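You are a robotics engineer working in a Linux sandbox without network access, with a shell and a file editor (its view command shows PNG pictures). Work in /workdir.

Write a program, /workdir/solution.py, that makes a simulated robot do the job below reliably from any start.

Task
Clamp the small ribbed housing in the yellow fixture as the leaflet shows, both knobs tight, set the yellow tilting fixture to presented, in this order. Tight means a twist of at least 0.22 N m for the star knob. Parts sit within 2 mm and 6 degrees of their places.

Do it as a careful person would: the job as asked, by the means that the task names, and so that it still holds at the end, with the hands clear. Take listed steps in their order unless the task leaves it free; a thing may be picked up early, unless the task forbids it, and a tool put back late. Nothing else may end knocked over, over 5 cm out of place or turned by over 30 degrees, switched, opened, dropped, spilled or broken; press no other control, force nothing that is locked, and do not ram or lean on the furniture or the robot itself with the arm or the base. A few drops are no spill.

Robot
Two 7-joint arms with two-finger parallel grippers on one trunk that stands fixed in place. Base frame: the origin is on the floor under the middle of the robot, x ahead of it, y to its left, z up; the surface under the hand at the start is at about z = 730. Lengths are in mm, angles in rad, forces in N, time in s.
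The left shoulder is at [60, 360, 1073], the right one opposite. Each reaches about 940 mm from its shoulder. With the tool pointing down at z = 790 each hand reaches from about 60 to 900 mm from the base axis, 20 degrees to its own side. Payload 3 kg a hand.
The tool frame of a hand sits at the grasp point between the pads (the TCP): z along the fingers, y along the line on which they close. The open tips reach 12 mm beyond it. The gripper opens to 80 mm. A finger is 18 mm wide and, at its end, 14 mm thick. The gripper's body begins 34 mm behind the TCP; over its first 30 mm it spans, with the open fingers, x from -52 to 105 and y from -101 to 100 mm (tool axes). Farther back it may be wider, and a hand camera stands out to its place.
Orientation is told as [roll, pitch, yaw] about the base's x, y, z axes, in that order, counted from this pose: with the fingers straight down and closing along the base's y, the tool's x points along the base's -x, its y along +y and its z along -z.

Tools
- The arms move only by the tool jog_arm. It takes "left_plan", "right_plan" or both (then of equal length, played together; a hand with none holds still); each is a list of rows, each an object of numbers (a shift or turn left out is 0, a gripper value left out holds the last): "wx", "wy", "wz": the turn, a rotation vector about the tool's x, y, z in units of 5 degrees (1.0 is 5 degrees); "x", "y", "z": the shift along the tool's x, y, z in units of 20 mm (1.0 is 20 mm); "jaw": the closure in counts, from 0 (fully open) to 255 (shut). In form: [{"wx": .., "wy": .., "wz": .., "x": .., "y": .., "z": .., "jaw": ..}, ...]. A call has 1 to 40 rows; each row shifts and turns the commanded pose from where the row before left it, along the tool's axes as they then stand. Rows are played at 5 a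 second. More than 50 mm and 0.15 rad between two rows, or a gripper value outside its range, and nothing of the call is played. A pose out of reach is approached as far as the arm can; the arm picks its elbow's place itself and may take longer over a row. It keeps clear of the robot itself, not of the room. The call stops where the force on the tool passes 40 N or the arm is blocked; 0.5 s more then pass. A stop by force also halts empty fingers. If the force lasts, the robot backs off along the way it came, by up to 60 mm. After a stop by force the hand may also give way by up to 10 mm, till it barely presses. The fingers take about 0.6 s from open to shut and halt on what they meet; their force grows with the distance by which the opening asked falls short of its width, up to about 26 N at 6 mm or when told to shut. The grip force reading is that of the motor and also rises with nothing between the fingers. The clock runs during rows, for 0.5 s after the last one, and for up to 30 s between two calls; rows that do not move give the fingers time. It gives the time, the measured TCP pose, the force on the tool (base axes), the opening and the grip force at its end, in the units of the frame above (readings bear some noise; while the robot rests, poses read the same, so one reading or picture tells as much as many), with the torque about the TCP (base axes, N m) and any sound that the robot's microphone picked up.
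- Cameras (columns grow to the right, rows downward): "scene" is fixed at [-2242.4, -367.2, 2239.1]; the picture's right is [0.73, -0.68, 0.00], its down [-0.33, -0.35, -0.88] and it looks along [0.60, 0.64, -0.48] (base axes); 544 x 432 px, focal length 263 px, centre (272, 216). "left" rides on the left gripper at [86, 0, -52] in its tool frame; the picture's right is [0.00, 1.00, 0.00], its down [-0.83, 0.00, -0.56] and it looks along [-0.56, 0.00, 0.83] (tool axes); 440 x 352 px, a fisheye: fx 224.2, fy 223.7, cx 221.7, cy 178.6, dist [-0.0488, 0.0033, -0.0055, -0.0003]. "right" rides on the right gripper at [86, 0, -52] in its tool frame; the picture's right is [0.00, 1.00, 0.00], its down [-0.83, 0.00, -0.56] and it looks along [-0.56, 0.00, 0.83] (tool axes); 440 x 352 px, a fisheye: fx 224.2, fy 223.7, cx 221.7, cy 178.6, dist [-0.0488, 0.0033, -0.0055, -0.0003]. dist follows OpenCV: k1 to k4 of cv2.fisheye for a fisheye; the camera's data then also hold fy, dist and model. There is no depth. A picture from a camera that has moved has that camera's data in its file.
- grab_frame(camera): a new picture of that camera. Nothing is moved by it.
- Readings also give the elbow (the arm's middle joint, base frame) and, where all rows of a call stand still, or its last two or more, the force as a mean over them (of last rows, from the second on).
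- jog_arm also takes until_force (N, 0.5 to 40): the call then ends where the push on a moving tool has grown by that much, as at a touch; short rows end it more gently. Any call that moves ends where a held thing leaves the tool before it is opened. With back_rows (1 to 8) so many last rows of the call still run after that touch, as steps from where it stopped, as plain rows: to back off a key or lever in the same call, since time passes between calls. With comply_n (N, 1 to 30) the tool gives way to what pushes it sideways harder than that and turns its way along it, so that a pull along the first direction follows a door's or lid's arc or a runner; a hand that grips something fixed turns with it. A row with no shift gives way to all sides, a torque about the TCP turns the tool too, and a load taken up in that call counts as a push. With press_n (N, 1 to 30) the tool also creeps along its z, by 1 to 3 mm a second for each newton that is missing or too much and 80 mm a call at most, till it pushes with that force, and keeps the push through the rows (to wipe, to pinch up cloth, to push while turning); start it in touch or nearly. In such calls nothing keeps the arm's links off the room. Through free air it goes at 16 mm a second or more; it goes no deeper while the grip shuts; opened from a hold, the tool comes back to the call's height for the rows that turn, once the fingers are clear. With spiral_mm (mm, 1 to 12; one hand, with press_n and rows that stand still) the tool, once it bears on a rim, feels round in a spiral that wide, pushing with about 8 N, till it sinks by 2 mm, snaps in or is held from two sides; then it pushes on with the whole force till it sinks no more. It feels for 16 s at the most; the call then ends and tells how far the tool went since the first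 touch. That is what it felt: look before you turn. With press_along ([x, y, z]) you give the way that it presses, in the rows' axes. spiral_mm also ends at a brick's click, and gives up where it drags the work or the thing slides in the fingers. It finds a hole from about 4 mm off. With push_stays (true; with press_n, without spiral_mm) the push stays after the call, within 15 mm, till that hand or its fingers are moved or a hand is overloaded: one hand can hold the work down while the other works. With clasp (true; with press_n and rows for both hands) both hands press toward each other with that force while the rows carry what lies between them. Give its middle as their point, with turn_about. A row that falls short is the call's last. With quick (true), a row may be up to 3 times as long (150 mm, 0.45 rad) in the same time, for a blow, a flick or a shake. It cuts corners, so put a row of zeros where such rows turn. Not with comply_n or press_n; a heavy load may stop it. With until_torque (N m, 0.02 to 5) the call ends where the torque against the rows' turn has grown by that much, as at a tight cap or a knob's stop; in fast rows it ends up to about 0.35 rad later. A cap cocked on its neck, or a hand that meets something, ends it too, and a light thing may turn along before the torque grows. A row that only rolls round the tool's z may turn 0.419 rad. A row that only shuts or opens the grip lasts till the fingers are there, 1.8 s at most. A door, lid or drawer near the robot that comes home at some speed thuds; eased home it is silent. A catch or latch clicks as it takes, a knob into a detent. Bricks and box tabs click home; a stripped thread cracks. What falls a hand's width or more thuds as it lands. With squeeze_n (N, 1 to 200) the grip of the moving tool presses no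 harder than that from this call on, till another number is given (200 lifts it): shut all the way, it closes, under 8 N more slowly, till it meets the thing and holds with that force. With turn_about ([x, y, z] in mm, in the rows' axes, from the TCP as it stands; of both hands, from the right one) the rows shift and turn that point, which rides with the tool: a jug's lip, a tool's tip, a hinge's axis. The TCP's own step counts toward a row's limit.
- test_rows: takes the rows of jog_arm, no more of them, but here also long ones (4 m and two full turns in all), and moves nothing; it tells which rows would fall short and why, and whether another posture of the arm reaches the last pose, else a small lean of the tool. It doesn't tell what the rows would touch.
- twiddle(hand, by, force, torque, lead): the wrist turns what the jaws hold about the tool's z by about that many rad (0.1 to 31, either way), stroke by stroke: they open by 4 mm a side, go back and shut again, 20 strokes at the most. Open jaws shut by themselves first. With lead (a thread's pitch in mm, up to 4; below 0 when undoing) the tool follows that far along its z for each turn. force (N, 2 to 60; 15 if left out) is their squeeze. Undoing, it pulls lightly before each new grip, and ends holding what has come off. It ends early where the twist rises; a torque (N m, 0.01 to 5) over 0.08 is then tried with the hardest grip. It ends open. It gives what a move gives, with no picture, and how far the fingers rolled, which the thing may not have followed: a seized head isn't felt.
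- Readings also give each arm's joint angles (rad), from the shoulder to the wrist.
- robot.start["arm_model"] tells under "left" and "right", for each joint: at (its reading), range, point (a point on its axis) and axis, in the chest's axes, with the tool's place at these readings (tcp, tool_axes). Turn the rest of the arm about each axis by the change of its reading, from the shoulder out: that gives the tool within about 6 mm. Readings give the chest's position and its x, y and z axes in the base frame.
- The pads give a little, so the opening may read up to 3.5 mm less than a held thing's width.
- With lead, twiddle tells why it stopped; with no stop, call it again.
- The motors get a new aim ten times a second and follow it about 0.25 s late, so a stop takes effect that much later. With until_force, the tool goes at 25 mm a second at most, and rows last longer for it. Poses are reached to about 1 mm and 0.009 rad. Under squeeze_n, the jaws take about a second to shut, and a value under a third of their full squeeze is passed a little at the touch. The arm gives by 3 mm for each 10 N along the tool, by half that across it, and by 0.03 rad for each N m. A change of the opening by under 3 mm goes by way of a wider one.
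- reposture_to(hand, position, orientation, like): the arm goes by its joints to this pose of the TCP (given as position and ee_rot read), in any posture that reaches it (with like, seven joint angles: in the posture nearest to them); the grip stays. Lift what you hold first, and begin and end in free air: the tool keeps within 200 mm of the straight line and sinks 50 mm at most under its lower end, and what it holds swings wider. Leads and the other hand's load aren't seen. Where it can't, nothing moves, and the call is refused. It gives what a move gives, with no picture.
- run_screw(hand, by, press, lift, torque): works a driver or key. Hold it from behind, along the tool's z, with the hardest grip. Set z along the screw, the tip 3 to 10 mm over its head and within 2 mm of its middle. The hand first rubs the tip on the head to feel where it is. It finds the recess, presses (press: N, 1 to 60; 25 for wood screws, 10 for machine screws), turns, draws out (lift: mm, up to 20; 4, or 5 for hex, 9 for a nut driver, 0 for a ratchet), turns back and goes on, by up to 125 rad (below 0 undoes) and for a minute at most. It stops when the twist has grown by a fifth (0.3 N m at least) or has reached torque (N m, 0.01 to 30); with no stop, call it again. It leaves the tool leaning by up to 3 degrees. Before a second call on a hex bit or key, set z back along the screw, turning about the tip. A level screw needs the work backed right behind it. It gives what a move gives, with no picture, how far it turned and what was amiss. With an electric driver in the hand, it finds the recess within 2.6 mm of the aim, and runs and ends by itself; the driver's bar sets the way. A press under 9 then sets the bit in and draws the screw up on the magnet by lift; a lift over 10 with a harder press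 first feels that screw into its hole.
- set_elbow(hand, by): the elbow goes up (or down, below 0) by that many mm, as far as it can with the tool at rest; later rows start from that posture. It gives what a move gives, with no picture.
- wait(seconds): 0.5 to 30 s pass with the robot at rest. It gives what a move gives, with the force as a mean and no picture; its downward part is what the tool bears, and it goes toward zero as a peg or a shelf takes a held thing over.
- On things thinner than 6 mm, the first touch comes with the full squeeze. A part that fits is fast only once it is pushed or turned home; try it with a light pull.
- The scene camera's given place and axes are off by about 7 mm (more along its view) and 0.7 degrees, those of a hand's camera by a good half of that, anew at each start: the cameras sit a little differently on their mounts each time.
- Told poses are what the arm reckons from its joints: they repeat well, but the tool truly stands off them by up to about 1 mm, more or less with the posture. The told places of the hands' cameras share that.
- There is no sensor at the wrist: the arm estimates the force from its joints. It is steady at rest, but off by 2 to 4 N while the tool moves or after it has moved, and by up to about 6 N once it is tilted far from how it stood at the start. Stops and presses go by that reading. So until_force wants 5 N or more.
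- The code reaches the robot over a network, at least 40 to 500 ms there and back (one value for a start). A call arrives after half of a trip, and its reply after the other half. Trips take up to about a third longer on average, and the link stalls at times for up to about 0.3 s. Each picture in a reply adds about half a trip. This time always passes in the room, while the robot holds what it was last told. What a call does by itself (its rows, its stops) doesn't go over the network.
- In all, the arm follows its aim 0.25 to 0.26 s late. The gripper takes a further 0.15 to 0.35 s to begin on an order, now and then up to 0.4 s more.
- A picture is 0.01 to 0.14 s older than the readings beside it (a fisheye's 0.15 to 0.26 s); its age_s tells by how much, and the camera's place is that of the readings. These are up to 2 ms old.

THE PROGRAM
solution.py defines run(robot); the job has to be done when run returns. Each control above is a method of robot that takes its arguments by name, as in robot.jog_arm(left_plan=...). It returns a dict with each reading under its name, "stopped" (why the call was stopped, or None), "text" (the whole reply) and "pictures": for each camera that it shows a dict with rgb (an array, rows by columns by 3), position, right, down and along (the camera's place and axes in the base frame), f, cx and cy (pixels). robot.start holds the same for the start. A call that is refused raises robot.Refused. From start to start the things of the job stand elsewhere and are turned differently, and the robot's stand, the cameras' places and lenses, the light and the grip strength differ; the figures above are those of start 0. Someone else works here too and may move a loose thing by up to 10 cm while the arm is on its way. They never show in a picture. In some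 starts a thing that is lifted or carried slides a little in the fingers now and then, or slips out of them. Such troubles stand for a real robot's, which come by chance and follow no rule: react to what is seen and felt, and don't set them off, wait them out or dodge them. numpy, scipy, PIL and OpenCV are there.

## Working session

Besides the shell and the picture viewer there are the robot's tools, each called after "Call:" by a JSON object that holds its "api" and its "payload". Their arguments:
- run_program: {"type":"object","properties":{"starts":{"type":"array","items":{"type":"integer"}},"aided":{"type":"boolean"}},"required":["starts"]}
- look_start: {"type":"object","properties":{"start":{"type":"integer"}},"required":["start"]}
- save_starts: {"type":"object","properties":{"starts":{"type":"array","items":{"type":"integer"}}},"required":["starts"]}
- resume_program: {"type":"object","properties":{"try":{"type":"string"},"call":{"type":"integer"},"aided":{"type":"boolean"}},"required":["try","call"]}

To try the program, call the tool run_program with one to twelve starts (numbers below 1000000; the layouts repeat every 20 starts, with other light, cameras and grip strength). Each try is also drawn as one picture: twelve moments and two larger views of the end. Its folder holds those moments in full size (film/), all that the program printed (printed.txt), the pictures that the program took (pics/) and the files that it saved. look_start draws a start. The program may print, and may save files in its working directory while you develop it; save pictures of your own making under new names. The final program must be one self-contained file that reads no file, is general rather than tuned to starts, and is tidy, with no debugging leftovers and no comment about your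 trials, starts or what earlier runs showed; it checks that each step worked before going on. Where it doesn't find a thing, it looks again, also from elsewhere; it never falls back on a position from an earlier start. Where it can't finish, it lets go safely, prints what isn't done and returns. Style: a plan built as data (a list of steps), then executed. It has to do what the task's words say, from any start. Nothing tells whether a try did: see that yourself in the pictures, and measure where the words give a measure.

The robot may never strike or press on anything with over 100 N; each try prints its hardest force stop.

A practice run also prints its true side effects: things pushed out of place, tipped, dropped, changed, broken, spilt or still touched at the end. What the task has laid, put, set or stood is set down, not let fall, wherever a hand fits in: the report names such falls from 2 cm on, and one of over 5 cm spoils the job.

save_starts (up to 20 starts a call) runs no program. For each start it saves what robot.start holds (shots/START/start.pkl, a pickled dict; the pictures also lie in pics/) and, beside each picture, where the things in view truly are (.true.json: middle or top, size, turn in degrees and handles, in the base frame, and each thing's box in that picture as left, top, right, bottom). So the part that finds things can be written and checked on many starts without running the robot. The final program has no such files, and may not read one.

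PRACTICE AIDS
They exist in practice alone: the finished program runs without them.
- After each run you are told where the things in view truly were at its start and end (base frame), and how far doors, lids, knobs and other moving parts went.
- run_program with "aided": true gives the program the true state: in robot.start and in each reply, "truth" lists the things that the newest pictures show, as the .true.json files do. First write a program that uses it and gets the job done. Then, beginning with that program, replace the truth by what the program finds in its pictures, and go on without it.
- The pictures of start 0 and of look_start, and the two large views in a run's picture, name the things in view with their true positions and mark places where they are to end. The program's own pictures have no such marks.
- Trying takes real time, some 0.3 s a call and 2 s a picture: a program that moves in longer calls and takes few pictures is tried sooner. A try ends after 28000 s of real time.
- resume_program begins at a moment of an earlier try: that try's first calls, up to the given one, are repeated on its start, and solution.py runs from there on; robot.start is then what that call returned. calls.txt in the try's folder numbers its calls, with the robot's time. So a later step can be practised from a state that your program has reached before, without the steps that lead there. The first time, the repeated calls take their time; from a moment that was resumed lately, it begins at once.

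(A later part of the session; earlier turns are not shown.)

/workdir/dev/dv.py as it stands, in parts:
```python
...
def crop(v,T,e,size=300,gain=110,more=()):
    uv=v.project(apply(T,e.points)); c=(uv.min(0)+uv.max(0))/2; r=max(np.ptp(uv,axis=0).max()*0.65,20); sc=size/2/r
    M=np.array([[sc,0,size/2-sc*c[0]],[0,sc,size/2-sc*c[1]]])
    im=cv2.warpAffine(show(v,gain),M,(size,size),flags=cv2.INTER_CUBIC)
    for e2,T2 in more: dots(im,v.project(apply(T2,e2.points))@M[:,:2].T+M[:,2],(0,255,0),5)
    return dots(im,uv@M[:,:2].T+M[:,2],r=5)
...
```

Call:
{"api": "run_program", "payload": {"starts": [301,302,303,305,307,310,312,313,315,316,318,319]}}

```text
start 301: the program ran to its end; ended at 657 s after 371 calls; force stops 0; side effects: none; picture: runs/049_start301/film.png
truly, at the start (base frame, mm): small ribbed housing middle [422.0, 42.0, 752.0], turned 54.0 degrees; clamp strap middle [445.0, 290.0, 735.0], turned -160.0 degrees; clamp strap middle [707.0, 104.0, 735.0], turned 54.0 degrees; star knob middle [598.0, -306.0, 740.0], turned -58.0 degrees; star knob middle [652.0, -203.0, 740.0], turned -55.0 degrees; yellow tilting fixture middle [581.0, 18.0, 795.0], turned to -0.0 degrees (shut 0.0, open 40.0); wide bore plug middle [623.0, -403.0, 738.0], turned -90.0 degrees; oil seal middle [538.0, -403.0, 736.0], turned -90.0 degrees; leaflet middle [865.0, 148.0, 863.0], turned -85.0 degrees; leaflet middle [867.0, -578.0, 863.0], turned -90.0 degrees
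truly, at the end (base frame, mm): small ribbed housing middle [569.0, 32.0, 809.0], turned -90.0 degrees; clamp strap middle [551.0, 112.0, 829.0], turned 89.0 degrees; clamp strap middle [552.0, -49.0, 830.0], turned -91.0 degrees; star knob middle [542.0, -48.0, 841.0], turned 30.0 degrees; star knob middle [542.0, 112.0, 841.0], turned -141.0 degrees; yellow tilting fixture middle [583.0, 18.0, 798.0], turned to 39.8 degrees (shut 0.0, open 40.0); oil seal middle [538.0, -403.0, 736.0], turned -90.0 degrees; wide bore plug middle [623.0, -403.0, 738.0], turned -90.0 degrees
truly, parts that move: yellow tilting fixture turns from 0 (shut) to 40 (open) degrees: -0 at the start, -0 to 39.8 on the way, 39.8 at the end
Done: the housing is clamped and the fixture is presented.

start 302: the program ran to its end; ended at 906 s after 527 calls; force stops 0; side effects: none; picture: runs/049_start302/film.png
truly, at the start (base frame, mm): small ribbed housing middle [724.0, 243.0, 752.0], turned 110.0 degrees; clamp strap middle [472.0, 127.0, 735.0], turned -126.0 degrees; clamp strap middle [751.0, -5.0, 735.0], turned 46.0 degrees; star knob middle [500.0, -62.0, 740.0], turned -30.0 degrees; star knob middle [597.0, -292.0, 740.0], turned -109.0 degrees; yellow tilting fixture middle [631.0, -32.0, 795.0], turned to -0.0 degrees (shut 0.0, open 40.0); oil seal middle [588.0, -453.0, 736.0], turned -90.0 degrees; wide bore plug middle [673.0, -453.0, 738.0], turned -90.0 degrees
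truly, at the end (base frame, mm): small ribbed housing middle [619.0, -18.0, 809.0], turned -90.0 degrees; clamp strap middle [601.0, 63.0, 829.0], turned 89.0 degrees; clamp strap middle [602.0, -97.0, 830.0], turned -90.0 degrees; star knob middle [592.0, -98.0, 841.0], turned -48.0 degrees; star knob middle [592.0, 62.0, 841.0], turned 74.0 degrees; yellow tilting fixture middle [633.0, -32.0, 798.0], turned to 40.0 degrees (shut 0.0, open 40.0); oil seal middle [588.0, -453.0, 736.0], turned -90.0 degrees; wide bore plug middle [673.0, -453.0, 738.0], turned -90.0 degrees
truly, parts that move: yellow tilting fixture turns from 0 (shut) to 40 (open) degrees: -0 at the start, -0 to 40 on the way, 40 at the end
Done: the housing is clamped and the fixture is presented.

start 303: the program ran to its end; ended at 721 s after 403 calls; force stops 0; side effects: none; picture: runs/049_start303/film.png
truly, at the start (base frame, mm): small ribbed housing middle [788.0, 414.0, 752.0], turned -151.0 degrees; clamp strap middle [418.0, 212.0, 735.0], turned -6.0 degrees; clamp strap middle [504.0, 431.0, 735.0], turned 119.0 degrees; star knob middle [459.0, -73.0, 740.0], turned 7.0 degrees; star knob middle [575.0, -217.0, 740.0], turned 76.0 degrees; yellow tilting fixture middle [581.0, 68.0, 795.0], turned to -0.0 degrees (shut 0.0, open 40.0); oil seal middle [538.0, -353.0, 736.0], turned -90.0 degrees
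truly, at the end (base frame, mm): small ribbed housing middle [569.0, 82.0, 809.0], turned -90.0 degrees; clamp strap middle [552.0, 161.0, 829.0], turned -90.0 degrees; clamp strap middle [552.0, 2.0, 829.0], turned 90.0 degrees; star knob middle [542.0, 162.0, 841.0], turned -67.0 degrees; star knob middle [542.0, 2.0, 841.0], turned -62.0 degrees; yellow tilting fixture middle [583.0, 68.0, 798.0], turned to 40.0 degrees (shut 0.0, open 40.0); oil seal middle [538.0, -353.0, 736.0], turned -90.0 degrees; wide bore plug middle [623.0, -353.0, 738.0], turned -90.0 degrees
truly, parts that move: yellow tilting fixture turns from 0 (shut) to 40 (open) degrees: -0 at the start, -0 to 40 on the way, 40 at the end
  trouble: something slipped from the left hand
Done: the housing is clamped and the fixture is presented.

start 305: the program ran to its end; ended at 708 s after 369 calls; force stops 0; side effects: none; picture: runs/049_start305/film.png
truly, at the start (base frame, mm): small ribbed housing middle [531.0, 229.0, 752.0], turned -135.0 degrees; clamp strap middle [648.0, 262.0, 735.0], turned 115.0 degrees; clamp strap middle [821.0, 54.0, 735.0], turned 36.0 degrees; star knob middle [533.0, -123.0, 740.0], turned 164.0 degrees; star knob middle [742.0, -249.0, 740.0], turned 132.0 degrees; yellow tilting fixture middle [681.0, -32.0, 795.0], turned to -0.0 degrees (shut 0.0, open 40.0); oil seal middle [638.0, -453.0, 736.0], turned -90.0 degrees; wide bore plug middle [723.0, -453.0, 738.0], turned -90.0 degrees
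truly, at the end (base frame, mm): small ribbed housing middle [669.0, -18.0, 809.0], turned -90.0 degrees; clamp strap middle [651.0, 61.0, 829.0], turned 89.0 degrees; clamp strap middle [652.0, -98.0, 830.0], turned 90.0 degrees; star knob middle [642.0, 62.0, 841.0], turned 47.0 degrees; star knob middle [642.0, -98.0, 841.0], turned -40.0 degrees; yellow tilting fixture middle [683.0, -32.0, 798.0], turned to 39.9 degrees (shut 0.0, open 40.0); oil seal middle [638.0, -453.0, 736.0], turned -90.0 degrees
truly, parts that move: yellow tilting fixture turns from 0 (shut) to 40 (open) degrees: -0 at the start, -0 to 40 on the way, 39.9 at the end
Done: the housing is clamped and the fixture is presented.

start 307: the program ran to its end; ended at 811 s after 400 calls; force stops 0; side effects: none; picture: runs/049_start307/film.png
truly, at the start (base frame, mm): small ribbed housing middle [605.0, 391.0, 752.0], turned -53.0 degrees; clamp strap middle [738.0, 368.0, 735.0], turned 125.0 degrees; clamp strap middle [785.0, 134.0, 735.0], turned 90.0 degrees; star knob middle [760.0, -102.0, 740.0], turned -10.0 degrees; star knob middle [379.0, 48.0, 740.0], turned 46.0 degrees; yellow tilting fixture middle [631.0, 68.0, 795.0], turned to -0.0 degrees (shut 0.0, open 40.0); wide bore plug middle [673.0, -353.0, 738.0], turned -90.0 degrees; oil seal middle [588.0, -353.0, 736.0], turned -90.0 degrees
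truly, at the end (base frame, mm): small ribbed housing middle [619.0, 82.0, 809.0], turned -90.0 degrees; clamp strap middle [601.0, 162.0, 829.0], turned 89.0 degrees; clamp strap middle [602.0, 1.0, 829.0], turned -90.0 degrees; star knob middle [592.0, 2.0, 841.0], turned 63.0 degrees; star knob middle [592.0, 162.0, 841.0], turned 172.0 degrees; yellow tilting fixture middle [633.0, 68.0, 798.0], turned to 40.0 degrees (shut 0.0, open 40.0); oil seal middle [588.0, -353.0, 736.0], turned -90.0 degrees; wide bore plug middle [673.0, -353.0, 738.0], turned -90.0 degrees
truly, parts that move: yellow tilting fixture turns from 0 (shut) to 40 (open) degrees: -0 at the start, -0 to 40 on the way, 40 at the end
Done: the housing is clamped and the fixture is presented.

start 310: the program ran to its end; ended at 1051 s after 568 calls; force stops 0; side effects: none; picture: runs/049_start310/film.png
truly, at the start (base frame, mm): small ribbed housing middle [680.0, 495.0, 752.0], turned 38.0 degrees; clamp strap middle [765.0, 320.0, 735.0], turned 70.0 degrees; clamp strap middle [482.0, 269.0, 735.0], turned -67.0 degrees; star knob middle [719.0, 47.0, 740.0], turned 149.0 degrees; star knob middle [517.0, 32.0, 740.0], turned 33.0 degrees; yellow tilting fixture middle [631.0, 218.0, 795.0], turned to -0.0 degrees (shut 0.0, open 40.0); wide bore plug middle [673.0, -203.0, 738.0], turned -90.0 degrees; oil seal middle [588.0, -203.0, 736.0], turned -90.0 degrees
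truly, at the end (base frame, mm): small ribbed housing middle [619.0, 232.0, 809.0], turned -90.0 degrees; clamp strap middle [602.0, 153.0, 830.0], turned -90.0 degrees; clamp strap middle [601.0, 313.0, 829.0], turned 90.0 degrees; star knob middle [592.0, 152.0, 841.0], turned 44.0 degrees; star knob middle [592.0, 312.0, 841.0], turned -54.0 degrees; yellow tilting fixture middle [633.0, 218.0, 798.0], turned to 40.0 degrees (shut 0.0, open 40.0)
truly, parts that move: yellow tilting fixture turns from 0 (shut) to 40 (open) degrees: -0 at the start, -0 to 40 on the way, 40 at the end
  trouble: something slipped from the right hand
Done: the housing is clamped and the fixture is presented.

start 312: the program ran to its end; ended at 906 s after 466 calls; force stops 0; side effects: none; picture: runs/049_start312/film.png
truly, at the start (base frame, mm): small ribbed housing middle [562.0, 107.0, 752.0], turned -150.0 degrees; clamp strap middle [820.0, 294.0, 735.0], turned -157.0 degrees; clamp strap middle [853.0, 31.0, 735.0], turned 58.0 degrees; star knob middle [657.0, -275.0, 740.0], turned 104.0 degrees; star knob middle [795.0, -155.0, 740.0], turned 71.0 degrees; yellow tilting fixture middle [731.0, 68.0, 795.0], turned to -0.0 degrees (shut 0.0, open 40.0); oil seal middle [688.0, -353.0, 736.0], turned -90.0 degrees; wide bore plug middle [773.0, -353.0, 738.0], turned -90.0 degrees
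truly, at the end (base frame, mm): small ribbed housing middle [719.0, 82.0, 809.0], turned -90.0 degrees; clamp strap middle [702.0, 162.0, 829.0], turned 90.0 degrees; clamp strap middle [702.0, 3.0, 829.0], turned 90.0 degrees; star knob middle [692.0, 162.0, 841.0], turned -134.0 degrees; star knob middle [692.0, 2.0, 841.0], turned -137.0 degrees; yellow tilting fixture middle [733.0, 68.0, 798.0], turned to 40.0 degrees (shut 0.0, open 40.0); oil seal middle [688.0, -353.0, 736.0], turned -90.0 degrees
truly, parts that move: yellow tilting fixture turns from 0 (shut) to 40 (open) degrees: -0 at the start, -0 to 40 on the way, 40 at the end
Done: the housing is clamped and the fixture is presented.

start 313: the program ran to its end; ended at 704 s after 389 calls; force stops 0; side effects: none; picture: runs/049_start313/film.png
truly, at the start (base frame, mm): small ribbed housing middle [571.0, 356.0, 752.0], turned 25.0 degrees; clamp strap middle [451.0, 365.0, 735.0], turned 43.0 degrees; clamp strap middle [350.0, 127.0, 735.0], turned 78.0 degrees; star knob middle [402.0, -148.0, 740.0], turned 103.0 degrees; star knob middle [692.0, -94.0, 740.0], turned -15.0 degrees; yellow tilting fixture middle [581.0, 68.0, 795.0], turned to -0.0 degrees (shut 0.0, open 40.0); oil seal middle [538.0, -353.0, 736.0], turned -90.0 degrees; wide bore plug middle [623.0, -353.0, 738.0], turned -90.0 degrees
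truly, at the end (base frame, mm): small ribbed housing middle [569.0, 82.0, 809.0], turned -90.0 degrees; clamp strap middle [552.0, 162.0, 829.0], turned -90.0 degrees; clamp strap middle [552.0, 2.0, 830.0], turned 89.0 degrees; star knob middle [542.0, 162.0, 841.0], turned -90.0 degrees; star knob middle [542.0, 2.0, 841.0], turned -54.0 degrees; yellow tilting fixture middle [583.0, 68.0, 798.0], turned to 40.0 degrees (shut 0.0, open 40.0); oil seal middle [538.0, -353.0, 736.0], turned -90.0 degrees; wide bore plug middle [623.0, -353.0, 738.0], turned -90.0 degrees
truly, parts that move: yellow tilting fixture turns from 0 (shut) to 40 (open) degrees: -0 at the start, -0 to 40 on the way, 40 at the end
Done: the housing is clamped and the fixture is presented.

start 315: the program ran to its end; ended at 729 s after 391 calls; force stops 0; side effects: none; picture: runs/049_start315/film.png
truly, at the start (base frame, mm): small ribbed housing middle [562.0, 200.0, 752.0], turned 67.0 degrees; clamp strap middle [497.0, 17.0, 735.0], turned 16.0 degrees; clamp strap middle [735.0, 312.0, 735.0], turned -118.0 degrees; star knob middle [830.0, -131.0, 740.0], turned -82.0 degrees; star knob middle [820.0, 57.0, 740.0], turned -51.0 degrees; yellow tilting fixture middle [681.0, -32.0, 795.0], turned to -0.0 degrees (shut 0.0, open 40.0)
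truly, at the end (base frame, mm): small ribbed housing middle [669.0, -18.0, 809.0], turned -90.0 degrees; clamp strap middle [652.0, 61.0, 829.0], turned -91.0 degrees; clamp strap middle [652.0, -99.0, 829.0], turned 89.0 degrees; star knob middle [642.0, -98.0, 841.0], turned 108.0 degrees; star knob middle [642.0, 62.0, 841.0], turned 88.0 degrees; yellow tilting fixture middle [683.0, -32.0, 798.0], turned to 39.8 degrees (shut 0.0, open 40.0); oil seal middle [638.0, -453.0, 736.0], turned -90.0 degrees
truly, parts that move: yellow tilting fixture turns from 0 (shut) to 40 (open) degrees: -0 at the start, -0 to 39.8 on the way, 39.8 at the end
  trouble: the right fingertip misses the knob
Done: the housing is clamped and the fixture is presented.

start 316: the program ran to its end; ended at 1085 s after 585 calls; force stops 0; side effects: none; picture: runs/049_start316/film.png
truly, at the start (base frame, mm): small ribbed housing middle [502.0, 148.0, 752.0], turned 162.0 degrees; clamp strap middle [779.0, 298.0, 735.0], turned 142.0 degrees; clamp strap middle [845.0, 10.0, 735.0], turned -105.0 degrees; star knob middle [837.0, -74.0, 740.0], turned -80.0 degrees; star knob middle [723.0, -309.0, 740.0], turned 169.0 degrees; yellow tilting fixture middle [731.0, -82.0, 795.0], turned to -0.0 degrees (shut 0.0, open 40.0); oil seal middle [688.0, -503.0, 736.0], turned -90.0 degrees
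truly, at the end (base frame, mm): small ribbed housing middle [719.0, -68.0, 809.0], turned -90.0 degrees; clamp strap middle [701.0, 11.0, 829.0], turned 90.0 degrees; clamp strap middle [702.0, -148.0, 830.0], turned -90.0 degrees; star knob middle [692.0, -148.0, 841.0], turned 84.0 degrees; star knob middle [692.0, 12.0, 841.0], turned 60.0 degrees; yellow tilting fixture middle [733.0, -82.0, 798.0], turned to 39.9 degrees (shut 0.0, open 40.0); oil seal middle [688.0, -503.0, 736.0], turned -90.0 degrees
truly, parts that move: yellow tilting fixture turns from 0 (shut) to 40 (open) degrees: -0 at the start, -0 to 39.9 on the way, 39.9 at the end
  trouble: something slipped from the right hand
  trouble: something slipped from the right hand
Done: the housing is clamped and the fixture is presented.

start 318: the program ran to its end; ended at 718 s after 396 calls; force stops 0; side effects: none; picture: runs/049_start318/film.png
truly, at the start (base frame, mm): small ribbed housing middle [413.0, 165.0, 752.0], turned 7.0 degrees; clamp strap middle [732.0, 224.0, 735.0], turned 75.0 degrees; clamp strap middle [621.0, 277.0, 735.0], turned 47.0 degrees; star knob middle [742.0, 47.0, 740.0], turned -44.0 degrees; star knob middle [594.0, -238.0, 740.0], turned -50.0 degrees; yellow tilting fixture middle [631.0, 18.0, 795.0], turned to -0.0 degrees (shut 0.0, open 40.0); wide bore plug middle [673.0, -403.0, 738.0], turned -90.0 degrees; oil seal middle [588.0, -403.0, 736.0], turned -90.0 degrees
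truly, at the end (base frame, mm): small ribbed housing middle [619.0, 32.0, 809.0], turned -90.0 degrees; clamp strap middle [602.0, -48.0, 830.0], turned -90.0 degrees; clamp strap middle [601.0, 112.0, 829.0], turned -91.0 degrees; star knob middle [592.0, 112.0, 841.0], turned 56.0 degrees; star knob middle [592.0, -48.0, 841.0], turned -45.0 degrees; yellow tilting fixture middle [633.0, 18.0, 798.0], turned to 40.0 degrees (shut 0.0, open 40.0); oil seal middle [588.0, -403.0, 736.0], turned -90.0 degrees; wide bore plug middle [673.0, -403.0, 738.0], turned -90.0 degrees
truly, parts that move: yellow tilting fixture turns from 0 (shut) to 40 (open) degrees: -0 at the start, -0 to 40 on the way, 40 at the end
  trouble: something slipped from the right hand
Done: the housing is clamped and the fixture is presented.

start 319: the program ran to its end; ended at 700 s after 397 calls; force stops 0; side effects: none; picture: runs/049_start319/film.png
truly, at the start (base frame, mm): small ribbed housing middle [739.0, -24.0, 752.0], turned -64.0 degrees; clamp strap middle [406.0, 196.0, 735.0], turned -72.0 degrees; clamp strap middle [471.0, -37.0, 735.0], turned 170.0 degrees; star knob middle [469.0, -248.0, 740.0], turned -145.0 degrees; star knob middle [436.0, -176.0, 740.0], turned -151.0 degrees; yellow tilting fixture middle [631.0, -32.0, 795.0], turned to -0.0 degrees (shut 0.0, open 40.0); oil seal middle [588.0, -453.0, 736.0], turned -90.0 degrees; wide bore plug middle [673.0, -453.0, 738.0], turned -90.0 degrees; leaflet middle [916.0, 13.0, 863.0], turned -94.0 degrees
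truly, at the end (base frame, mm): small ribbed housing middle [619.0, -18.0, 809.0], turned -90.0 degrees; clamp strap middle [601.0, 62.0, 829.0], turned -91.0 degrees; clamp strap middle [602.0, -97.0, 829.0], turned -90.0 degrees; star knob middle [592.0, 62.0, 841.0], turned 118.0 degrees; star knob middle [592.0, -98.0, 841.0], turned -145.0 degrees; yellow tilting fixture middle [633.0, -32.0, 798.0], turned to 40.0 degrees (shut 0.0, open 40.0); oil seal middle [588.0, -453.0, 736.0], turned -90.0 degrees; wide bore plug middle [673.0, -453.0, 738.0], turned -90.0 degrees
truly, parts that move: yellow tilting fixture turns from 0 (shut) to 40 (open) degrees: -0 at the start, -0 to 40 on the way, 40 at the end
  trouble: the right hand closed to 0 mm on the strap
Done: the housing is clamped and the fixture is presented.
```

View /workdir/runs/049_start316/film.png

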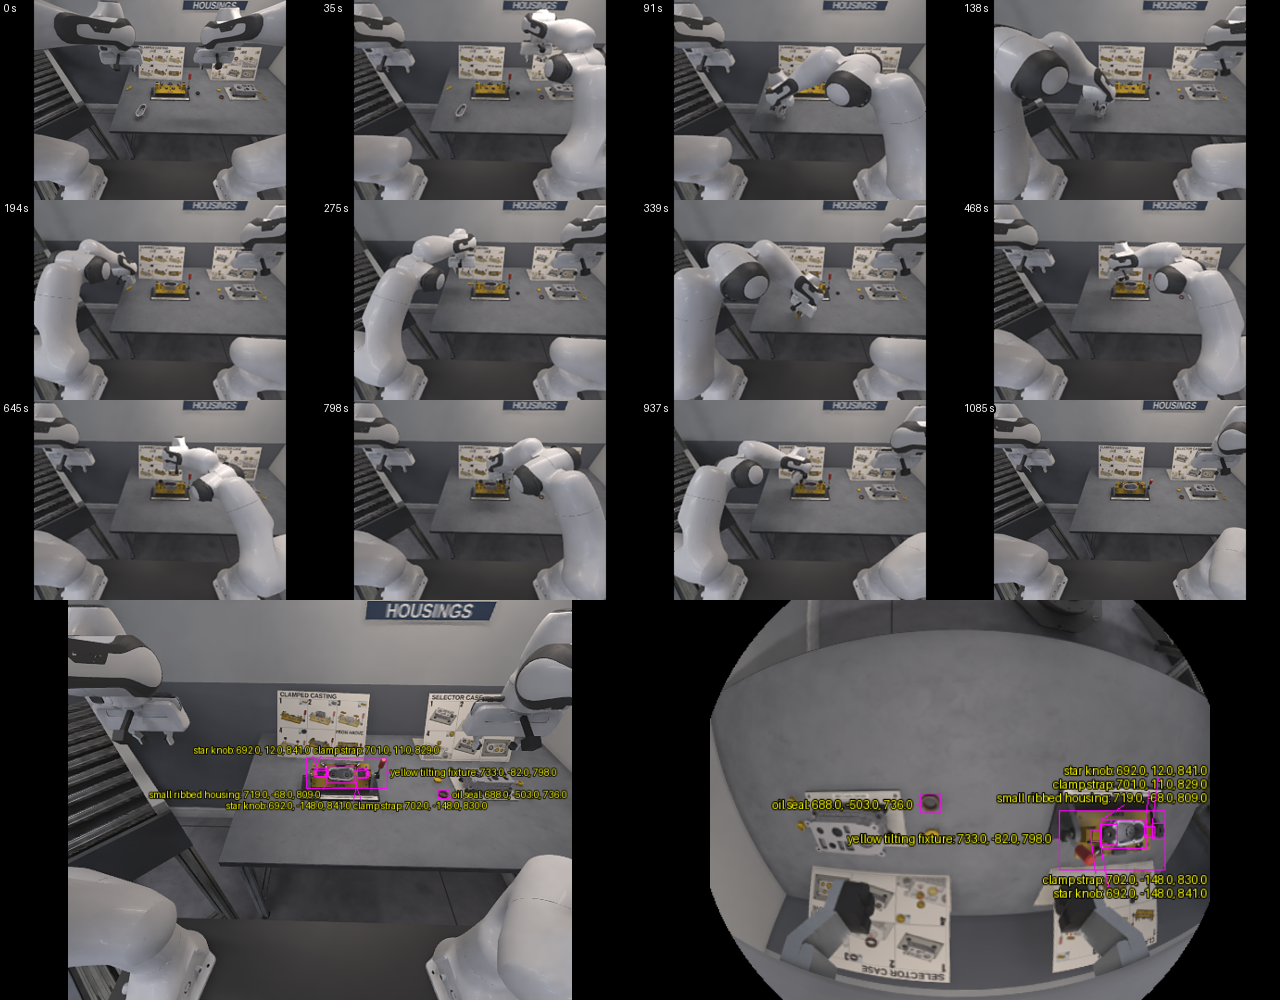

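```bash
cd /workdir; cmp solution.py dev/final_b.py && echo same; grep -n "pickle\|log(\|open(" solution.py; python - <<'EOF'
from PIL import Image
import glob
tiles=[]
for r in sorted(glob.glob('runs/049_*')):
    f=sorted(glob.glob(r+'/pics/*.png'))[-1]
    im=Image.open(f).convert('RGB'); tiles.append(im.crop((60,30,380,290)))
W=Image.new('RGB',(320*4,260*3))
for i,t in enumerate(tiles): W.paste(t,(320*(i%4),260*(i//4)))
W.save('dev/a.png')
EOF
```

```text
same
701:    return np.log(colours[..., :1] + 0.05)
```

View /workdir/dev/a.png

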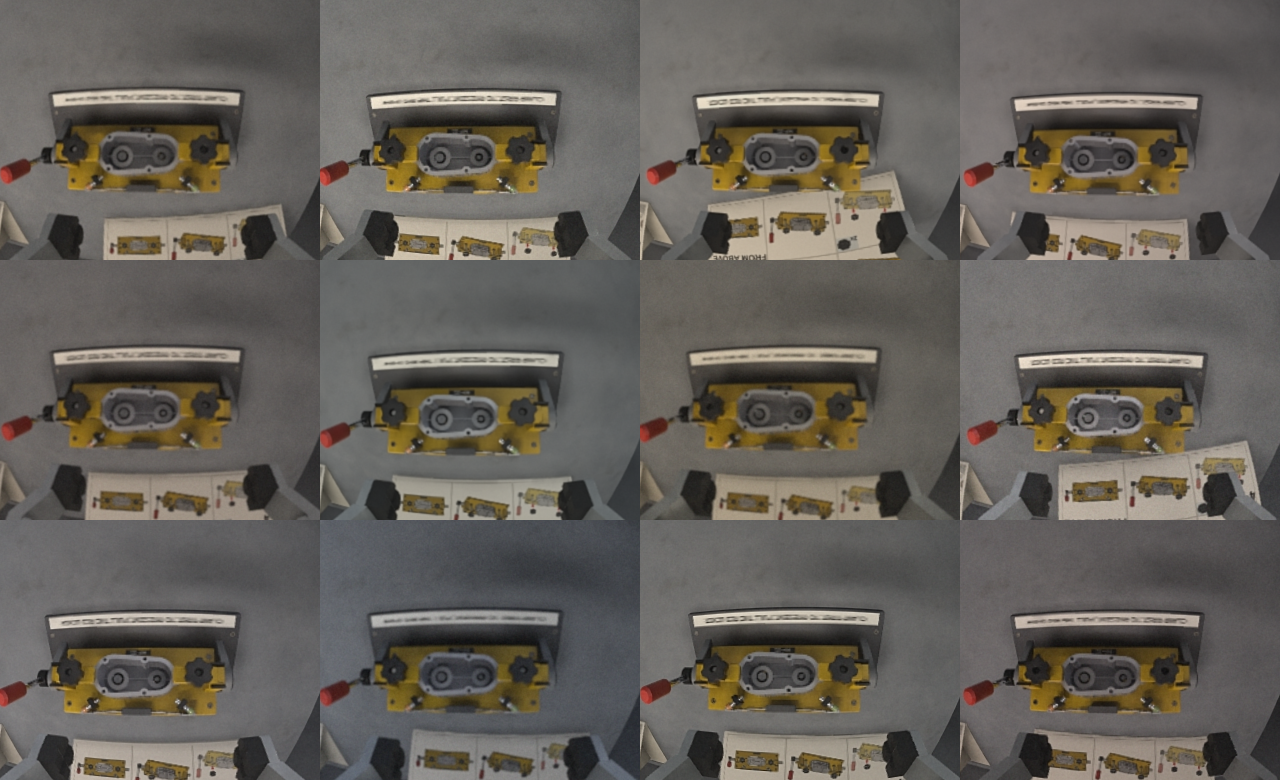

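Call:
{"api": "run_program", "payload": {"starts": [201,400,404,406,408,409,411,414,417,415,416,412]}}

```text
start 201: the program ran to its end; ended at 956 s after 441 calls; force stops 0; side effects: none; picture: runs/050_start201/film.png
truly, at the start (base frame, mm): small ribbed housing middle [422.0, 42.0, 752.0], turned 54.0 degrees; clamp strap middle [445.0, 290.0, 735.0], turned -160.0 degrees; clamp strap middle [707.0, 104.0, 735.0], turned 54.0 degrees; star knob middle [598.0, -306.0, 740.0], turned -58.0 degrees; star knob middle [652.0, -203.0, 740.0], turned -55.0 degrees; yellow tilting fixture middle [581.0, 18.0, 795.0], turned to -0.0 degrees (shut 0.0, open 40.0); oil seal middle [538.0, -403.0, 736.0], turned -90.0 degrees; wide bore plug middle [623.0, -403.0, 738.0], turned -90.0 degrees; leaflet middle [865.0, 148.0, 863.0], turned -85.0 degrees
truly, at the end (base frame, mm): small ribbed housing middle [569.0, 32.0, 809.0], turned -90.0 degrees; clamp strap middle [551.0, 112.0, 829.0], turned 90.0 degrees; clamp strap middle [552.0, -48.0, 830.0], turned -90.0 degrees; star knob middle [542.0, 112.0, 841.0], turned 110.0 degrees; star knob middle [542.0, -48.0, 841.0], turned -117.0 degrees; yellow tilting fixture middle [583.0, 18.0, 798.0], turned to 40.0 degrees (shut 0.0, open 40.0); oil seal middle [538.0, -403.0, 736.0], turned -90.0 degrees; wide bore plug middle [623.0, -403.0, 738.0], turned -90.0 degrees
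truly, parts that move: yellow tilting fixture turns from 0 (shut) to 40 (open) degrees: -0 at the start, -0 to 40 on the way, 40 at the end
  trouble: something slipped from the left hand
Done: the housing is clamped and the fixture is presented.

start 400: the program ran to its end; ended at 673 s after 387 calls; force stops 0; side effects: none; picture: runs/050_start400/film.png
truly, at the start (base frame, mm): small ribbed housing middle [715.0, 102.0, 752.0], turned -96.0 degrees; clamp strap middle [579.0, 356.0, 735.0], turned 88.0 degrees; clamp strap middle [708.0, 335.0, 735.0], turned 11.0 degrees; star knob middle [645.0, -130.0, 740.0], turned 92.0 degrees; star knob middle [721.0, -4.0, 740.0], turned -70.0 degrees; yellow tilting fixture middle [581.0, 68.0, 795.0], turned to -0.0 degrees (shut 0.0, open 40.0)
truly, at the end (base frame, mm): small ribbed housing middle [569.0, 82.0, 809.0], turned -90.0 degrees; clamp strap middle [552.0, 3.0, 830.0], turned -90.0 degrees; clamp strap middle [551.0, 161.0, 829.0], turned -91.0 degrees; star knob middle [542.0, 162.0, 841.0], turned -54.0 degrees; star knob middle [542.0, 2.0, 841.0], turned -53.0 degrees; yellow tilting fixture middle [583.0, 68.0, 798.0], turned to 40.0 degrees (shut 0.0, open 40.0); oil seal middle [538.0, -353.0, 736.0], turned -90.0 degrees; wide bore plug middle [623.0, -353.0, 738.0], turned -90.0 degrees
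truly, parts that move: yellow tilting fixture turns from 0 (shut) to 40 (open) degrees: -0 at the start, -0 to 40 on the way, 40 at the end
Done: the housing is clamped and the fixture is presented.

start 404: the program ran to its end; ended at 610 s after 351 calls; force stops 0; side effects: none; picture: runs/050_start404/film.png
truly, at the start (base frame, mm): small ribbed housing middle [408.0, 135.0, 752.0], turned 145.0 degrees; clamp strap middle [592.0, 279.0, 735.0], turned 168.0 degrees; clamp strap middle [652.0, 216.0, 735.0], turned 104.0 degrees; star knob middle [618.0, -264.0, 740.0], turned 173.0 degrees; star knob middle [475.0, -122.0, 740.0], turned 143.0 degrees; yellow tilting fixture middle [631.0, -32.0, 795.0], turned to -0.0 degrees (shut 0.0, open 40.0); wide bore plug middle [673.0, -453.0, 738.0], turned -90.0 degrees; oil seal middle [588.0, -453.0, 736.0], turned -90.0 degrees; leaflet middle [845.0, 24.0, 863.0], turned -97.0 degrees
truly, at the end (base frame, mm): small ribbed housing middle [619.0, -18.0, 809.0], turned -90.0 degrees; clamp strap middle [602.0, -97.0, 830.0], turned -91.0 degrees; clamp strap middle [602.0, 62.0, 829.0], turned 89.0 degrees; star knob middle [592.0, -98.0, 842.0], turned 64.0 degrees; star knob middle [592.0, 62.0, 842.0], turned -165.0 degrees; yellow tilting fixture middle [633.0, -32.0, 798.0], turned to 39.4 degrees (shut 0.0, open 40.0); oil seal middle [588.0, -453.0, 736.0], turned -90.0 degrees; wide bore plug middle [673.0, -453.0, 738.0], turned -90.0 degrees
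truly, parts that move: yellow tilting fixture turns from 0 (shut) to 40 (open) degrees: -0 at the start, -0 to 39.4 on the way, 39.4 at the end
Done: the housing is clamped and the fixture is presented.

start 406: the program ran to its end; ended at 805 s after 410 calls; force stops 0; side effects: none; picture: runs/050_start406/film.png
truly, at the start (base frame, mm): small ribbed housing middle [476.0, 304.0, 752.0], turned 157.0 degrees; clamp strap middle [757.0, 147.0, 735.0], turned -95.0 degrees; clamp strap middle [668.0, 285.0, 735.0], turned 61.0 degrees; star knob middle [633.0, -191.0, 740.0], turned 128.0 degrees; star knob middle [445.0, -93.0, 740.0], turned 47.0 degrees; yellow tilting fixture middle [631.0, 18.0, 795.0], turned to -0.0 degrees (shut 0.0, open 40.0)
truly, at the end (base frame, mm): small ribbed housing middle [619.0, 32.0, 809.0], turned -90.0 degrees; clamp strap middle [602.0, -48.0, 829.0], turned -90.0 degrees; clamp strap middle [601.0, 112.0, 829.0], turned -90.0 degrees; star knob middle [592.0, -48.0, 841.0], turned 25.0 degrees; star knob middle [592.0, 112.0, 841.0], turned 22.0 degrees; yellow tilting fixture middle [633.0, 18.0, 798.0], turned to 39.9 degrees (shut 0.0, open 40.0); oil seal middle [588.0, -403.0, 736.0], turned -90.0 degrees; wide bore plug middle [673.0, -403.0, 738.0], turned -90.0 degrees
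truly, parts that move: yellow tilting fixture turns from 0 (shut) to 40 (open) degrees: -0 at the start, -0 to 39.9 on the way, 39.9 at the end
Done: the housing is clamped and the fixture is presented.

start 408: the program ran to its end; ended at 832 s after 413 calls; force stops 0; side effects: none; picture: runs/050_start408/film.png
truly, at the start (base frame, mm): small ribbed housing middle [425.0, 142.0, 752.0], turned -97.0 degrees; clamp strap middle [755.0, 12.0, 735.0], turned -5.0 degrees; clamp strap middle [831.0, 312.0, 735.0], turned -164.0 degrees; star knob middle [637.0, -297.0, 740.0], turned -20.0 degrees; star knob middle [515.0, -216.0, 740.0], turned 116.0 degrees; yellow tilting fixture middle [631.0, -32.0, 795.0], turned to -0.0 degrees (shut 0.0, open 40.0); oil seal middle [588.0, -453.0, 736.0], turned -90.0 degrees; wide bore plug middle [673.0, -453.0, 738.0], turned -90.0 degrees
truly, at the end (base frame, mm): small ribbed housing middle [619.0, -18.0, 809.0], turned -90.0 degrees; clamp strap middle [601.0, 62.0, 829.0], turned 90.0 degrees; clamp strap middle [602.0, -99.0, 829.0], turned 89.0 degrees; star knob middle [592.0, 62.0, 841.0], turned -88.0 degrees; star knob middle [592.0, -98.0, 841.0], turned 48.0 degrees; yellow tilting fixture middle [633.0, -32.0, 798.0], turned to 39.8 degrees (shut 0.0, open 40.0); oil seal middle [588.0, -453.0, 736.0], turned -90.0 degrees; wide bore plug middle [673.0, -453.0, 738.0], turned -90.0 degrees
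truly, parts that move: yellow tilting fixture turns from 0 (shut) to 40 (open) degrees: -0 at the start, -0 to 39.8 on the way, 39.8 at the end
Done: the housing is clamped and the fixture is presented.

start 409: the program ran to its end; ended at 619 s after 370 calls; force stops 0; side effects: none; picture: runs/050_start409/film.png
truly, at the start (base frame, mm): small ribbed housing middle [735.0, 403.0, 752.0], turned 69.0 degrees; clamp strap middle [742.0, 165.0, 735.0], turned -57.0 degrees; clamp strap middle [508.0, 286.0, 735.0], turned 152.0 degrees; star knob middle [659.0, -132.0, 740.0], turned -21.0 degrees; star knob middle [494.0, -17.0, 740.0], turned 52.0 degrees; yellow tilting fixture middle [631.0, 68.0, 795.0], turned to -0.0 degrees (shut 0.0, open 40.0); oil seal middle [588.0, -353.0, 736.0], turned -90.0 degrees; wide bore plug middle [673.0, -353.0, 738.0], turned -90.0 degrees; leaflet middle [916.0, 204.0, 863.0], turned -92.0 degrees
truly, at the end (base frame, mm): small ribbed housing middle [619.0, 82.0, 809.0], turned -90.0 degrees; clamp strap middle [602.0, 2.0, 830.0], turned -91.0 degrees; clamp strap middle [601.0, 161.0, 829.0], turned 89.0 degrees; star knob middle [592.0, 2.0, 841.0], turned -137.0 degrees; star knob middle [592.0, 162.0, 841.0], turned -8.0 degrees; yellow tilting fixture middle [633.0, 68.0, 798.0], turned to 40.0 degrees (shut 0.0, open 40.0); oil seal middle [588.0, -353.0, 736.0], turned -90.0 degrees; wide bore plug middle [673.0, -353.0, 738.0], turned -90.0 degrees
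truly, parts that move: yellow tilting fixture turns from 0 (shut) to 40 (open) degrees: -0 at the start, -0 to 40 on the way, 40 at the end
Done: the housing is clamped and the fixture is presented.

start 411: the program ran to its end; ended at 620 s after 345 calls; force stops 0; side effects: none; picture: runs/050_start411/film.png
truly, at the start (base frame, mm): small ribbed housing middle [636.0, 367.0, 752.0], turned -75.0 degrees; clamp strap middle [806.0, 434.0, 735.0], turned 27.0 degrees; clamp strap middle [472.0, 177.0, 735.0], turned 53.0 degrees; star knob middle [500.0, 70.0, 740.0], turned -34.0 degrees; star knob middle [536.0, -136.0, 740.0], turned -39.0 degrees; yellow tilting fixture middle [681.0, 68.0, 795.0], turned to -0.0 degrees (shut 0.0, open 40.0); oil seal middle [638.0, -353.0, 736.0], turned -90.0 degrees
truly, at the end (base frame, mm): small ribbed housing middle [669.0, 82.0, 809.0], turned -90.0 degrees; clamp strap middle [652.0, 2.0, 830.0], turned -91.0 degrees; clamp strap middle [651.0, 162.0, 829.0], turned -91.0 degrees; star knob middle [642.0, 162.0, 841.0], turned -147.0 degrees; star knob middle [642.0, 2.0, 841.0], turned 172.0 degrees; yellow tilting fixture middle [683.0, 68.0, 798.0], turned to 40.0 degrees (shut 0.0, open 40.0); oil seal middle [638.0, -353.0, 736.0], turned -90.0 degrees
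truly, parts that move: yellow tilting fixture turns from 0 (shut) to 40 (open) degrees: -0 at the start, -0 to 40 on the way, 40 at the end
Done: the housing is clamped and the fixture is presented.

start 414: the program ran to its end; ended at 669 s after 389 calls; force stops 0; side effects: none; picture: runs/050_start414/film.png
truly, at the start (base frame, mm): small ribbed housing middle [803.0, 214.0, 752.0], turned 99.0 degrees; clamp strap middle [688.0, 372.0, 735.0], turned -129.0 degrees; clamp strap middle [831.0, 115.0, 735.0], turned -167.0 degrees; star knob middle [595.0, -177.0, 740.0], turned 141.0 degrees; star knob middle [469.0, 123.0, 740.0], turned -40.0 degrees; yellow tilting fixture middle [681.0, 68.0, 795.0], turned to -0.0 degrees (shut 0.0, open 40.0); oil seal middle [638.0, -353.0, 736.0], turned -90.0 degrees; wide bore plug middle [723.0, -353.0, 738.0], turned -90.0 degrees
truly, at the end (base frame, mm): small ribbed housing middle [669.0, 82.0, 809.0], turned -90.0 degrees; clamp strap middle [652.0, 162.0, 829.0], turned 90.0 degrees; clamp strap middle [652.0, 3.0, 830.0], turned 89.0 degrees; star knob middle [642.0, 2.0, 841.0], turned -147.0 degrees; star knob middle [642.0, 162.0, 841.0], turned 113.0 degrees; yellow tilting fixture middle [683.0, 68.0, 798.0], turned to 39.9 degrees (shut 0.0, open 40.0); oil seal middle [638.0, -353.0, 736.0], turned -90.0 degrees
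truly, parts that move: yellow tilting fixture turns from 0 (shut) to 40 (open) degrees: -0 at the start, -0 to 39.9 on the way, 39.9 at the end
Done: the housing is clamped and the fixture is presented.

start 417: the program ran to its end; ended at 806 s after 421 calls; force stops 0; side effects: none; picture: runs/050_start417/film.png
truly, at the start (base frame, mm): small ribbed housing middle [391.0, 287.0, 752.0], turned -63.0 degrees; clamp strap middle [610.0, 400.0, 735.0], turned 144.0 degrees; clamp strap middle [692.0, 235.0, 735.0], turned -81.0 degrees; star knob middle [579.0, -136.0, 740.0], turned 149.0 degrees; star knob middle [717.0, 12.0, 740.0], turned 114.0 degrees; yellow tilting fixture middle [581.0, 68.0, 795.0], turned to -0.0 degrees (shut 0.0, open 40.0); leaflet middle [869.0, 91.0, 863.0], turned -86.0 degrees
truly, at the end (base frame, mm): small ribbed housing middle [569.0, 82.0, 809.0], turned -90.0 degrees; clamp strap middle [551.0, 162.0, 829.0], turned 89.0 degrees; clamp strap middle [552.0, 2.0, 830.0], turned 90.0 degrees; star knob middle [542.0, 2.0, 841.0], turned 107.0 degrees; star knob middle [542.0, 162.0, 841.0], turned 12.0 degrees; yellow tilting fixture middle [583.0, 68.0, 798.0], turned to 39.9 degrees (shut 0.0, open 40.0); oil seal middle [538.0, -353.0, 736.0], turned -90.0 degrees; wide bore plug middle [623.0, -353.0, 738.0], turned -90.0 degrees
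truly, parts that move: yellow tilting fixture turns from 0 (shut) to 40 (open) degrees: -0 at the start, -0 to 39.9 on the way, 39.9 at the end
Done: the housing is clamped and the fixture is presented.

start 415: the program ran to its end; ended at 820 s after 447 calls; force stops 0; side effects: none; picture: runs/050_start415/film.png
truly, at the start (base frame, mm): small ribbed housing middle [562.0, 200.0, 752.0], turned 67.0 degrees; clamp strap middle [497.0, 17.0, 735.0], turned 16.0 degrees; clamp strap middle [735.0, 312.0, 735.0], turned -118.0 degrees; star knob middle [830.0, -131.0, 740.0], turned -82.0 degrees; star knob middle [820.0, 57.0, 740.0], turned -51.0 degrees; yellow tilting fixture middle [681.0, -32.0, 795.0], turned to -0.0 degrees (shut 0.0, open 40.0)
truly, at the end (base frame, mm): small ribbed housing middle [669.0, -18.0, 809.0], turned -90.0 degrees; clamp strap middle [651.0, 62.0, 829.0], turned -91.0 degrees; clamp strap middle [652.0, -98.0, 830.0], turned 90.0 degrees; star knob middle [642.0, -98.0, 841.0], turned -33.0 degrees; star knob middle [642.0, 62.0, 841.0], turned 81.0 degrees; yellow tilting fixture middle [683.0, -32.0, 798.0], turned to 40.0 degrees (shut 0.0, open 40.0); oil seal middle [638.0, -453.0, 736.0], turned -90.0 degrees
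truly, parts that move: yellow tilting fixture turns from 0 (shut) to 40 (open) degrees: -0 at the start, -0 to 40 on the way, 40 at the end
Done: the housing is clamped and the fixture is presented.

start 416: the program ran to its end; ended at 915 s after 484 calls; force stops 0; side effects: none; picture: runs/050_start416/film.png
truly, at the start (base frame, mm): small ribbed housing middle [502.0, 148.0, 752.0], turned 162.0 degrees; clamp strap middle [779.0, 298.0, 735.0], turned 142.0 degrees; clamp strap middle [845.0, 10.0, 735.0], turned -105.0 degrees; star knob middle [837.0, -74.0, 740.0], turned -80.0 degrees; star knob middle [723.0, -309.0, 740.0], turned 169.0 degrees; yellow tilting fixture middle [731.0, -82.0, 795.0], turned to -0.0 degrees (shut 0.0, open 40.0)
truly, at the end (base frame, mm): small ribbed housing middle [719.0, -68.0, 809.0], turned -90.0 degrees; clamp strap middle [701.0, 11.0, 829.0], turned 90.0 degrees; clamp strap middle [702.0, -148.0, 830.0], turned -90.0 degrees; star knob middle [692.0, -148.0, 841.0], turned 79.0 degrees; star knob middle [692.0, 12.0, 841.0], turned 64.0 degrees; yellow tilting fixture middle [733.0, -82.0, 798.0], turned to 40.0 degrees (shut 0.0, open 40.0); oil seal middle [688.0, -503.0, 736.0], turned -90.0 degrees
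truly, parts that move: yellow tilting fixture turns from 0 (shut) to 40 (open) degrees: -0 at the start, -0 to 40 on the way, 40 at the end
Done: the housing is clamped and the fixture is presented.

start 412: the program ran to its end; ended at 792 s after 435 calls; force stops 0; side effects: none; picture: runs/050_start412/film.png
truly, at the start (base frame, mm): small ribbed housing middle [562.0, 107.0, 752.0], turned -150.0 degrees; clamp strap middle [820.0, 294.0, 735.0], turned -157.0 degrees; clamp strap middle [853.0, 31.0, 735.0], turned 58.0 degrees; star knob middle [657.0, -275.0, 740.0], turned 104.0 degrees; star knob middle [795.0, -155.0, 740.0], turned 71.0 degrees; yellow tilting fixture middle [731.0, 68.0, 795.0], turned to -0.0 degrees (shut 0.0, open 40.0); oil seal middle [688.0, -353.0, 736.0], turned -90.0 degrees
truly, at the end (base frame, mm): small ribbed housing middle [719.0, 82.0, 809.0], turned -90.0 degrees; clamp strap middle [702.0, 162.0, 829.0], turned 89.0 degrees; clamp strap middle [702.0, 2.0, 830.0], turned -90.0 degrees; star knob middle [692.0, 162.0, 841.0], turned -24.0 degrees; star knob middle [692.0, 2.0, 841.0], turned -98.0 degrees; yellow tilting fixture middle [733.0, 68.0, 798.0], turned to 39.9 degrees (shut 0.0, open 40.0); oil seal middle [688.0, -353.0, 736.0], turned -90.0 degrees
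truly, parts that move: yellow tilting fixture turns from 0 (shut) to 40 (open) degrees: -0 at the start, -0 to 40 on the way, 39.9 at the end
Done: the housing is clamped and the fixture is presented.
```

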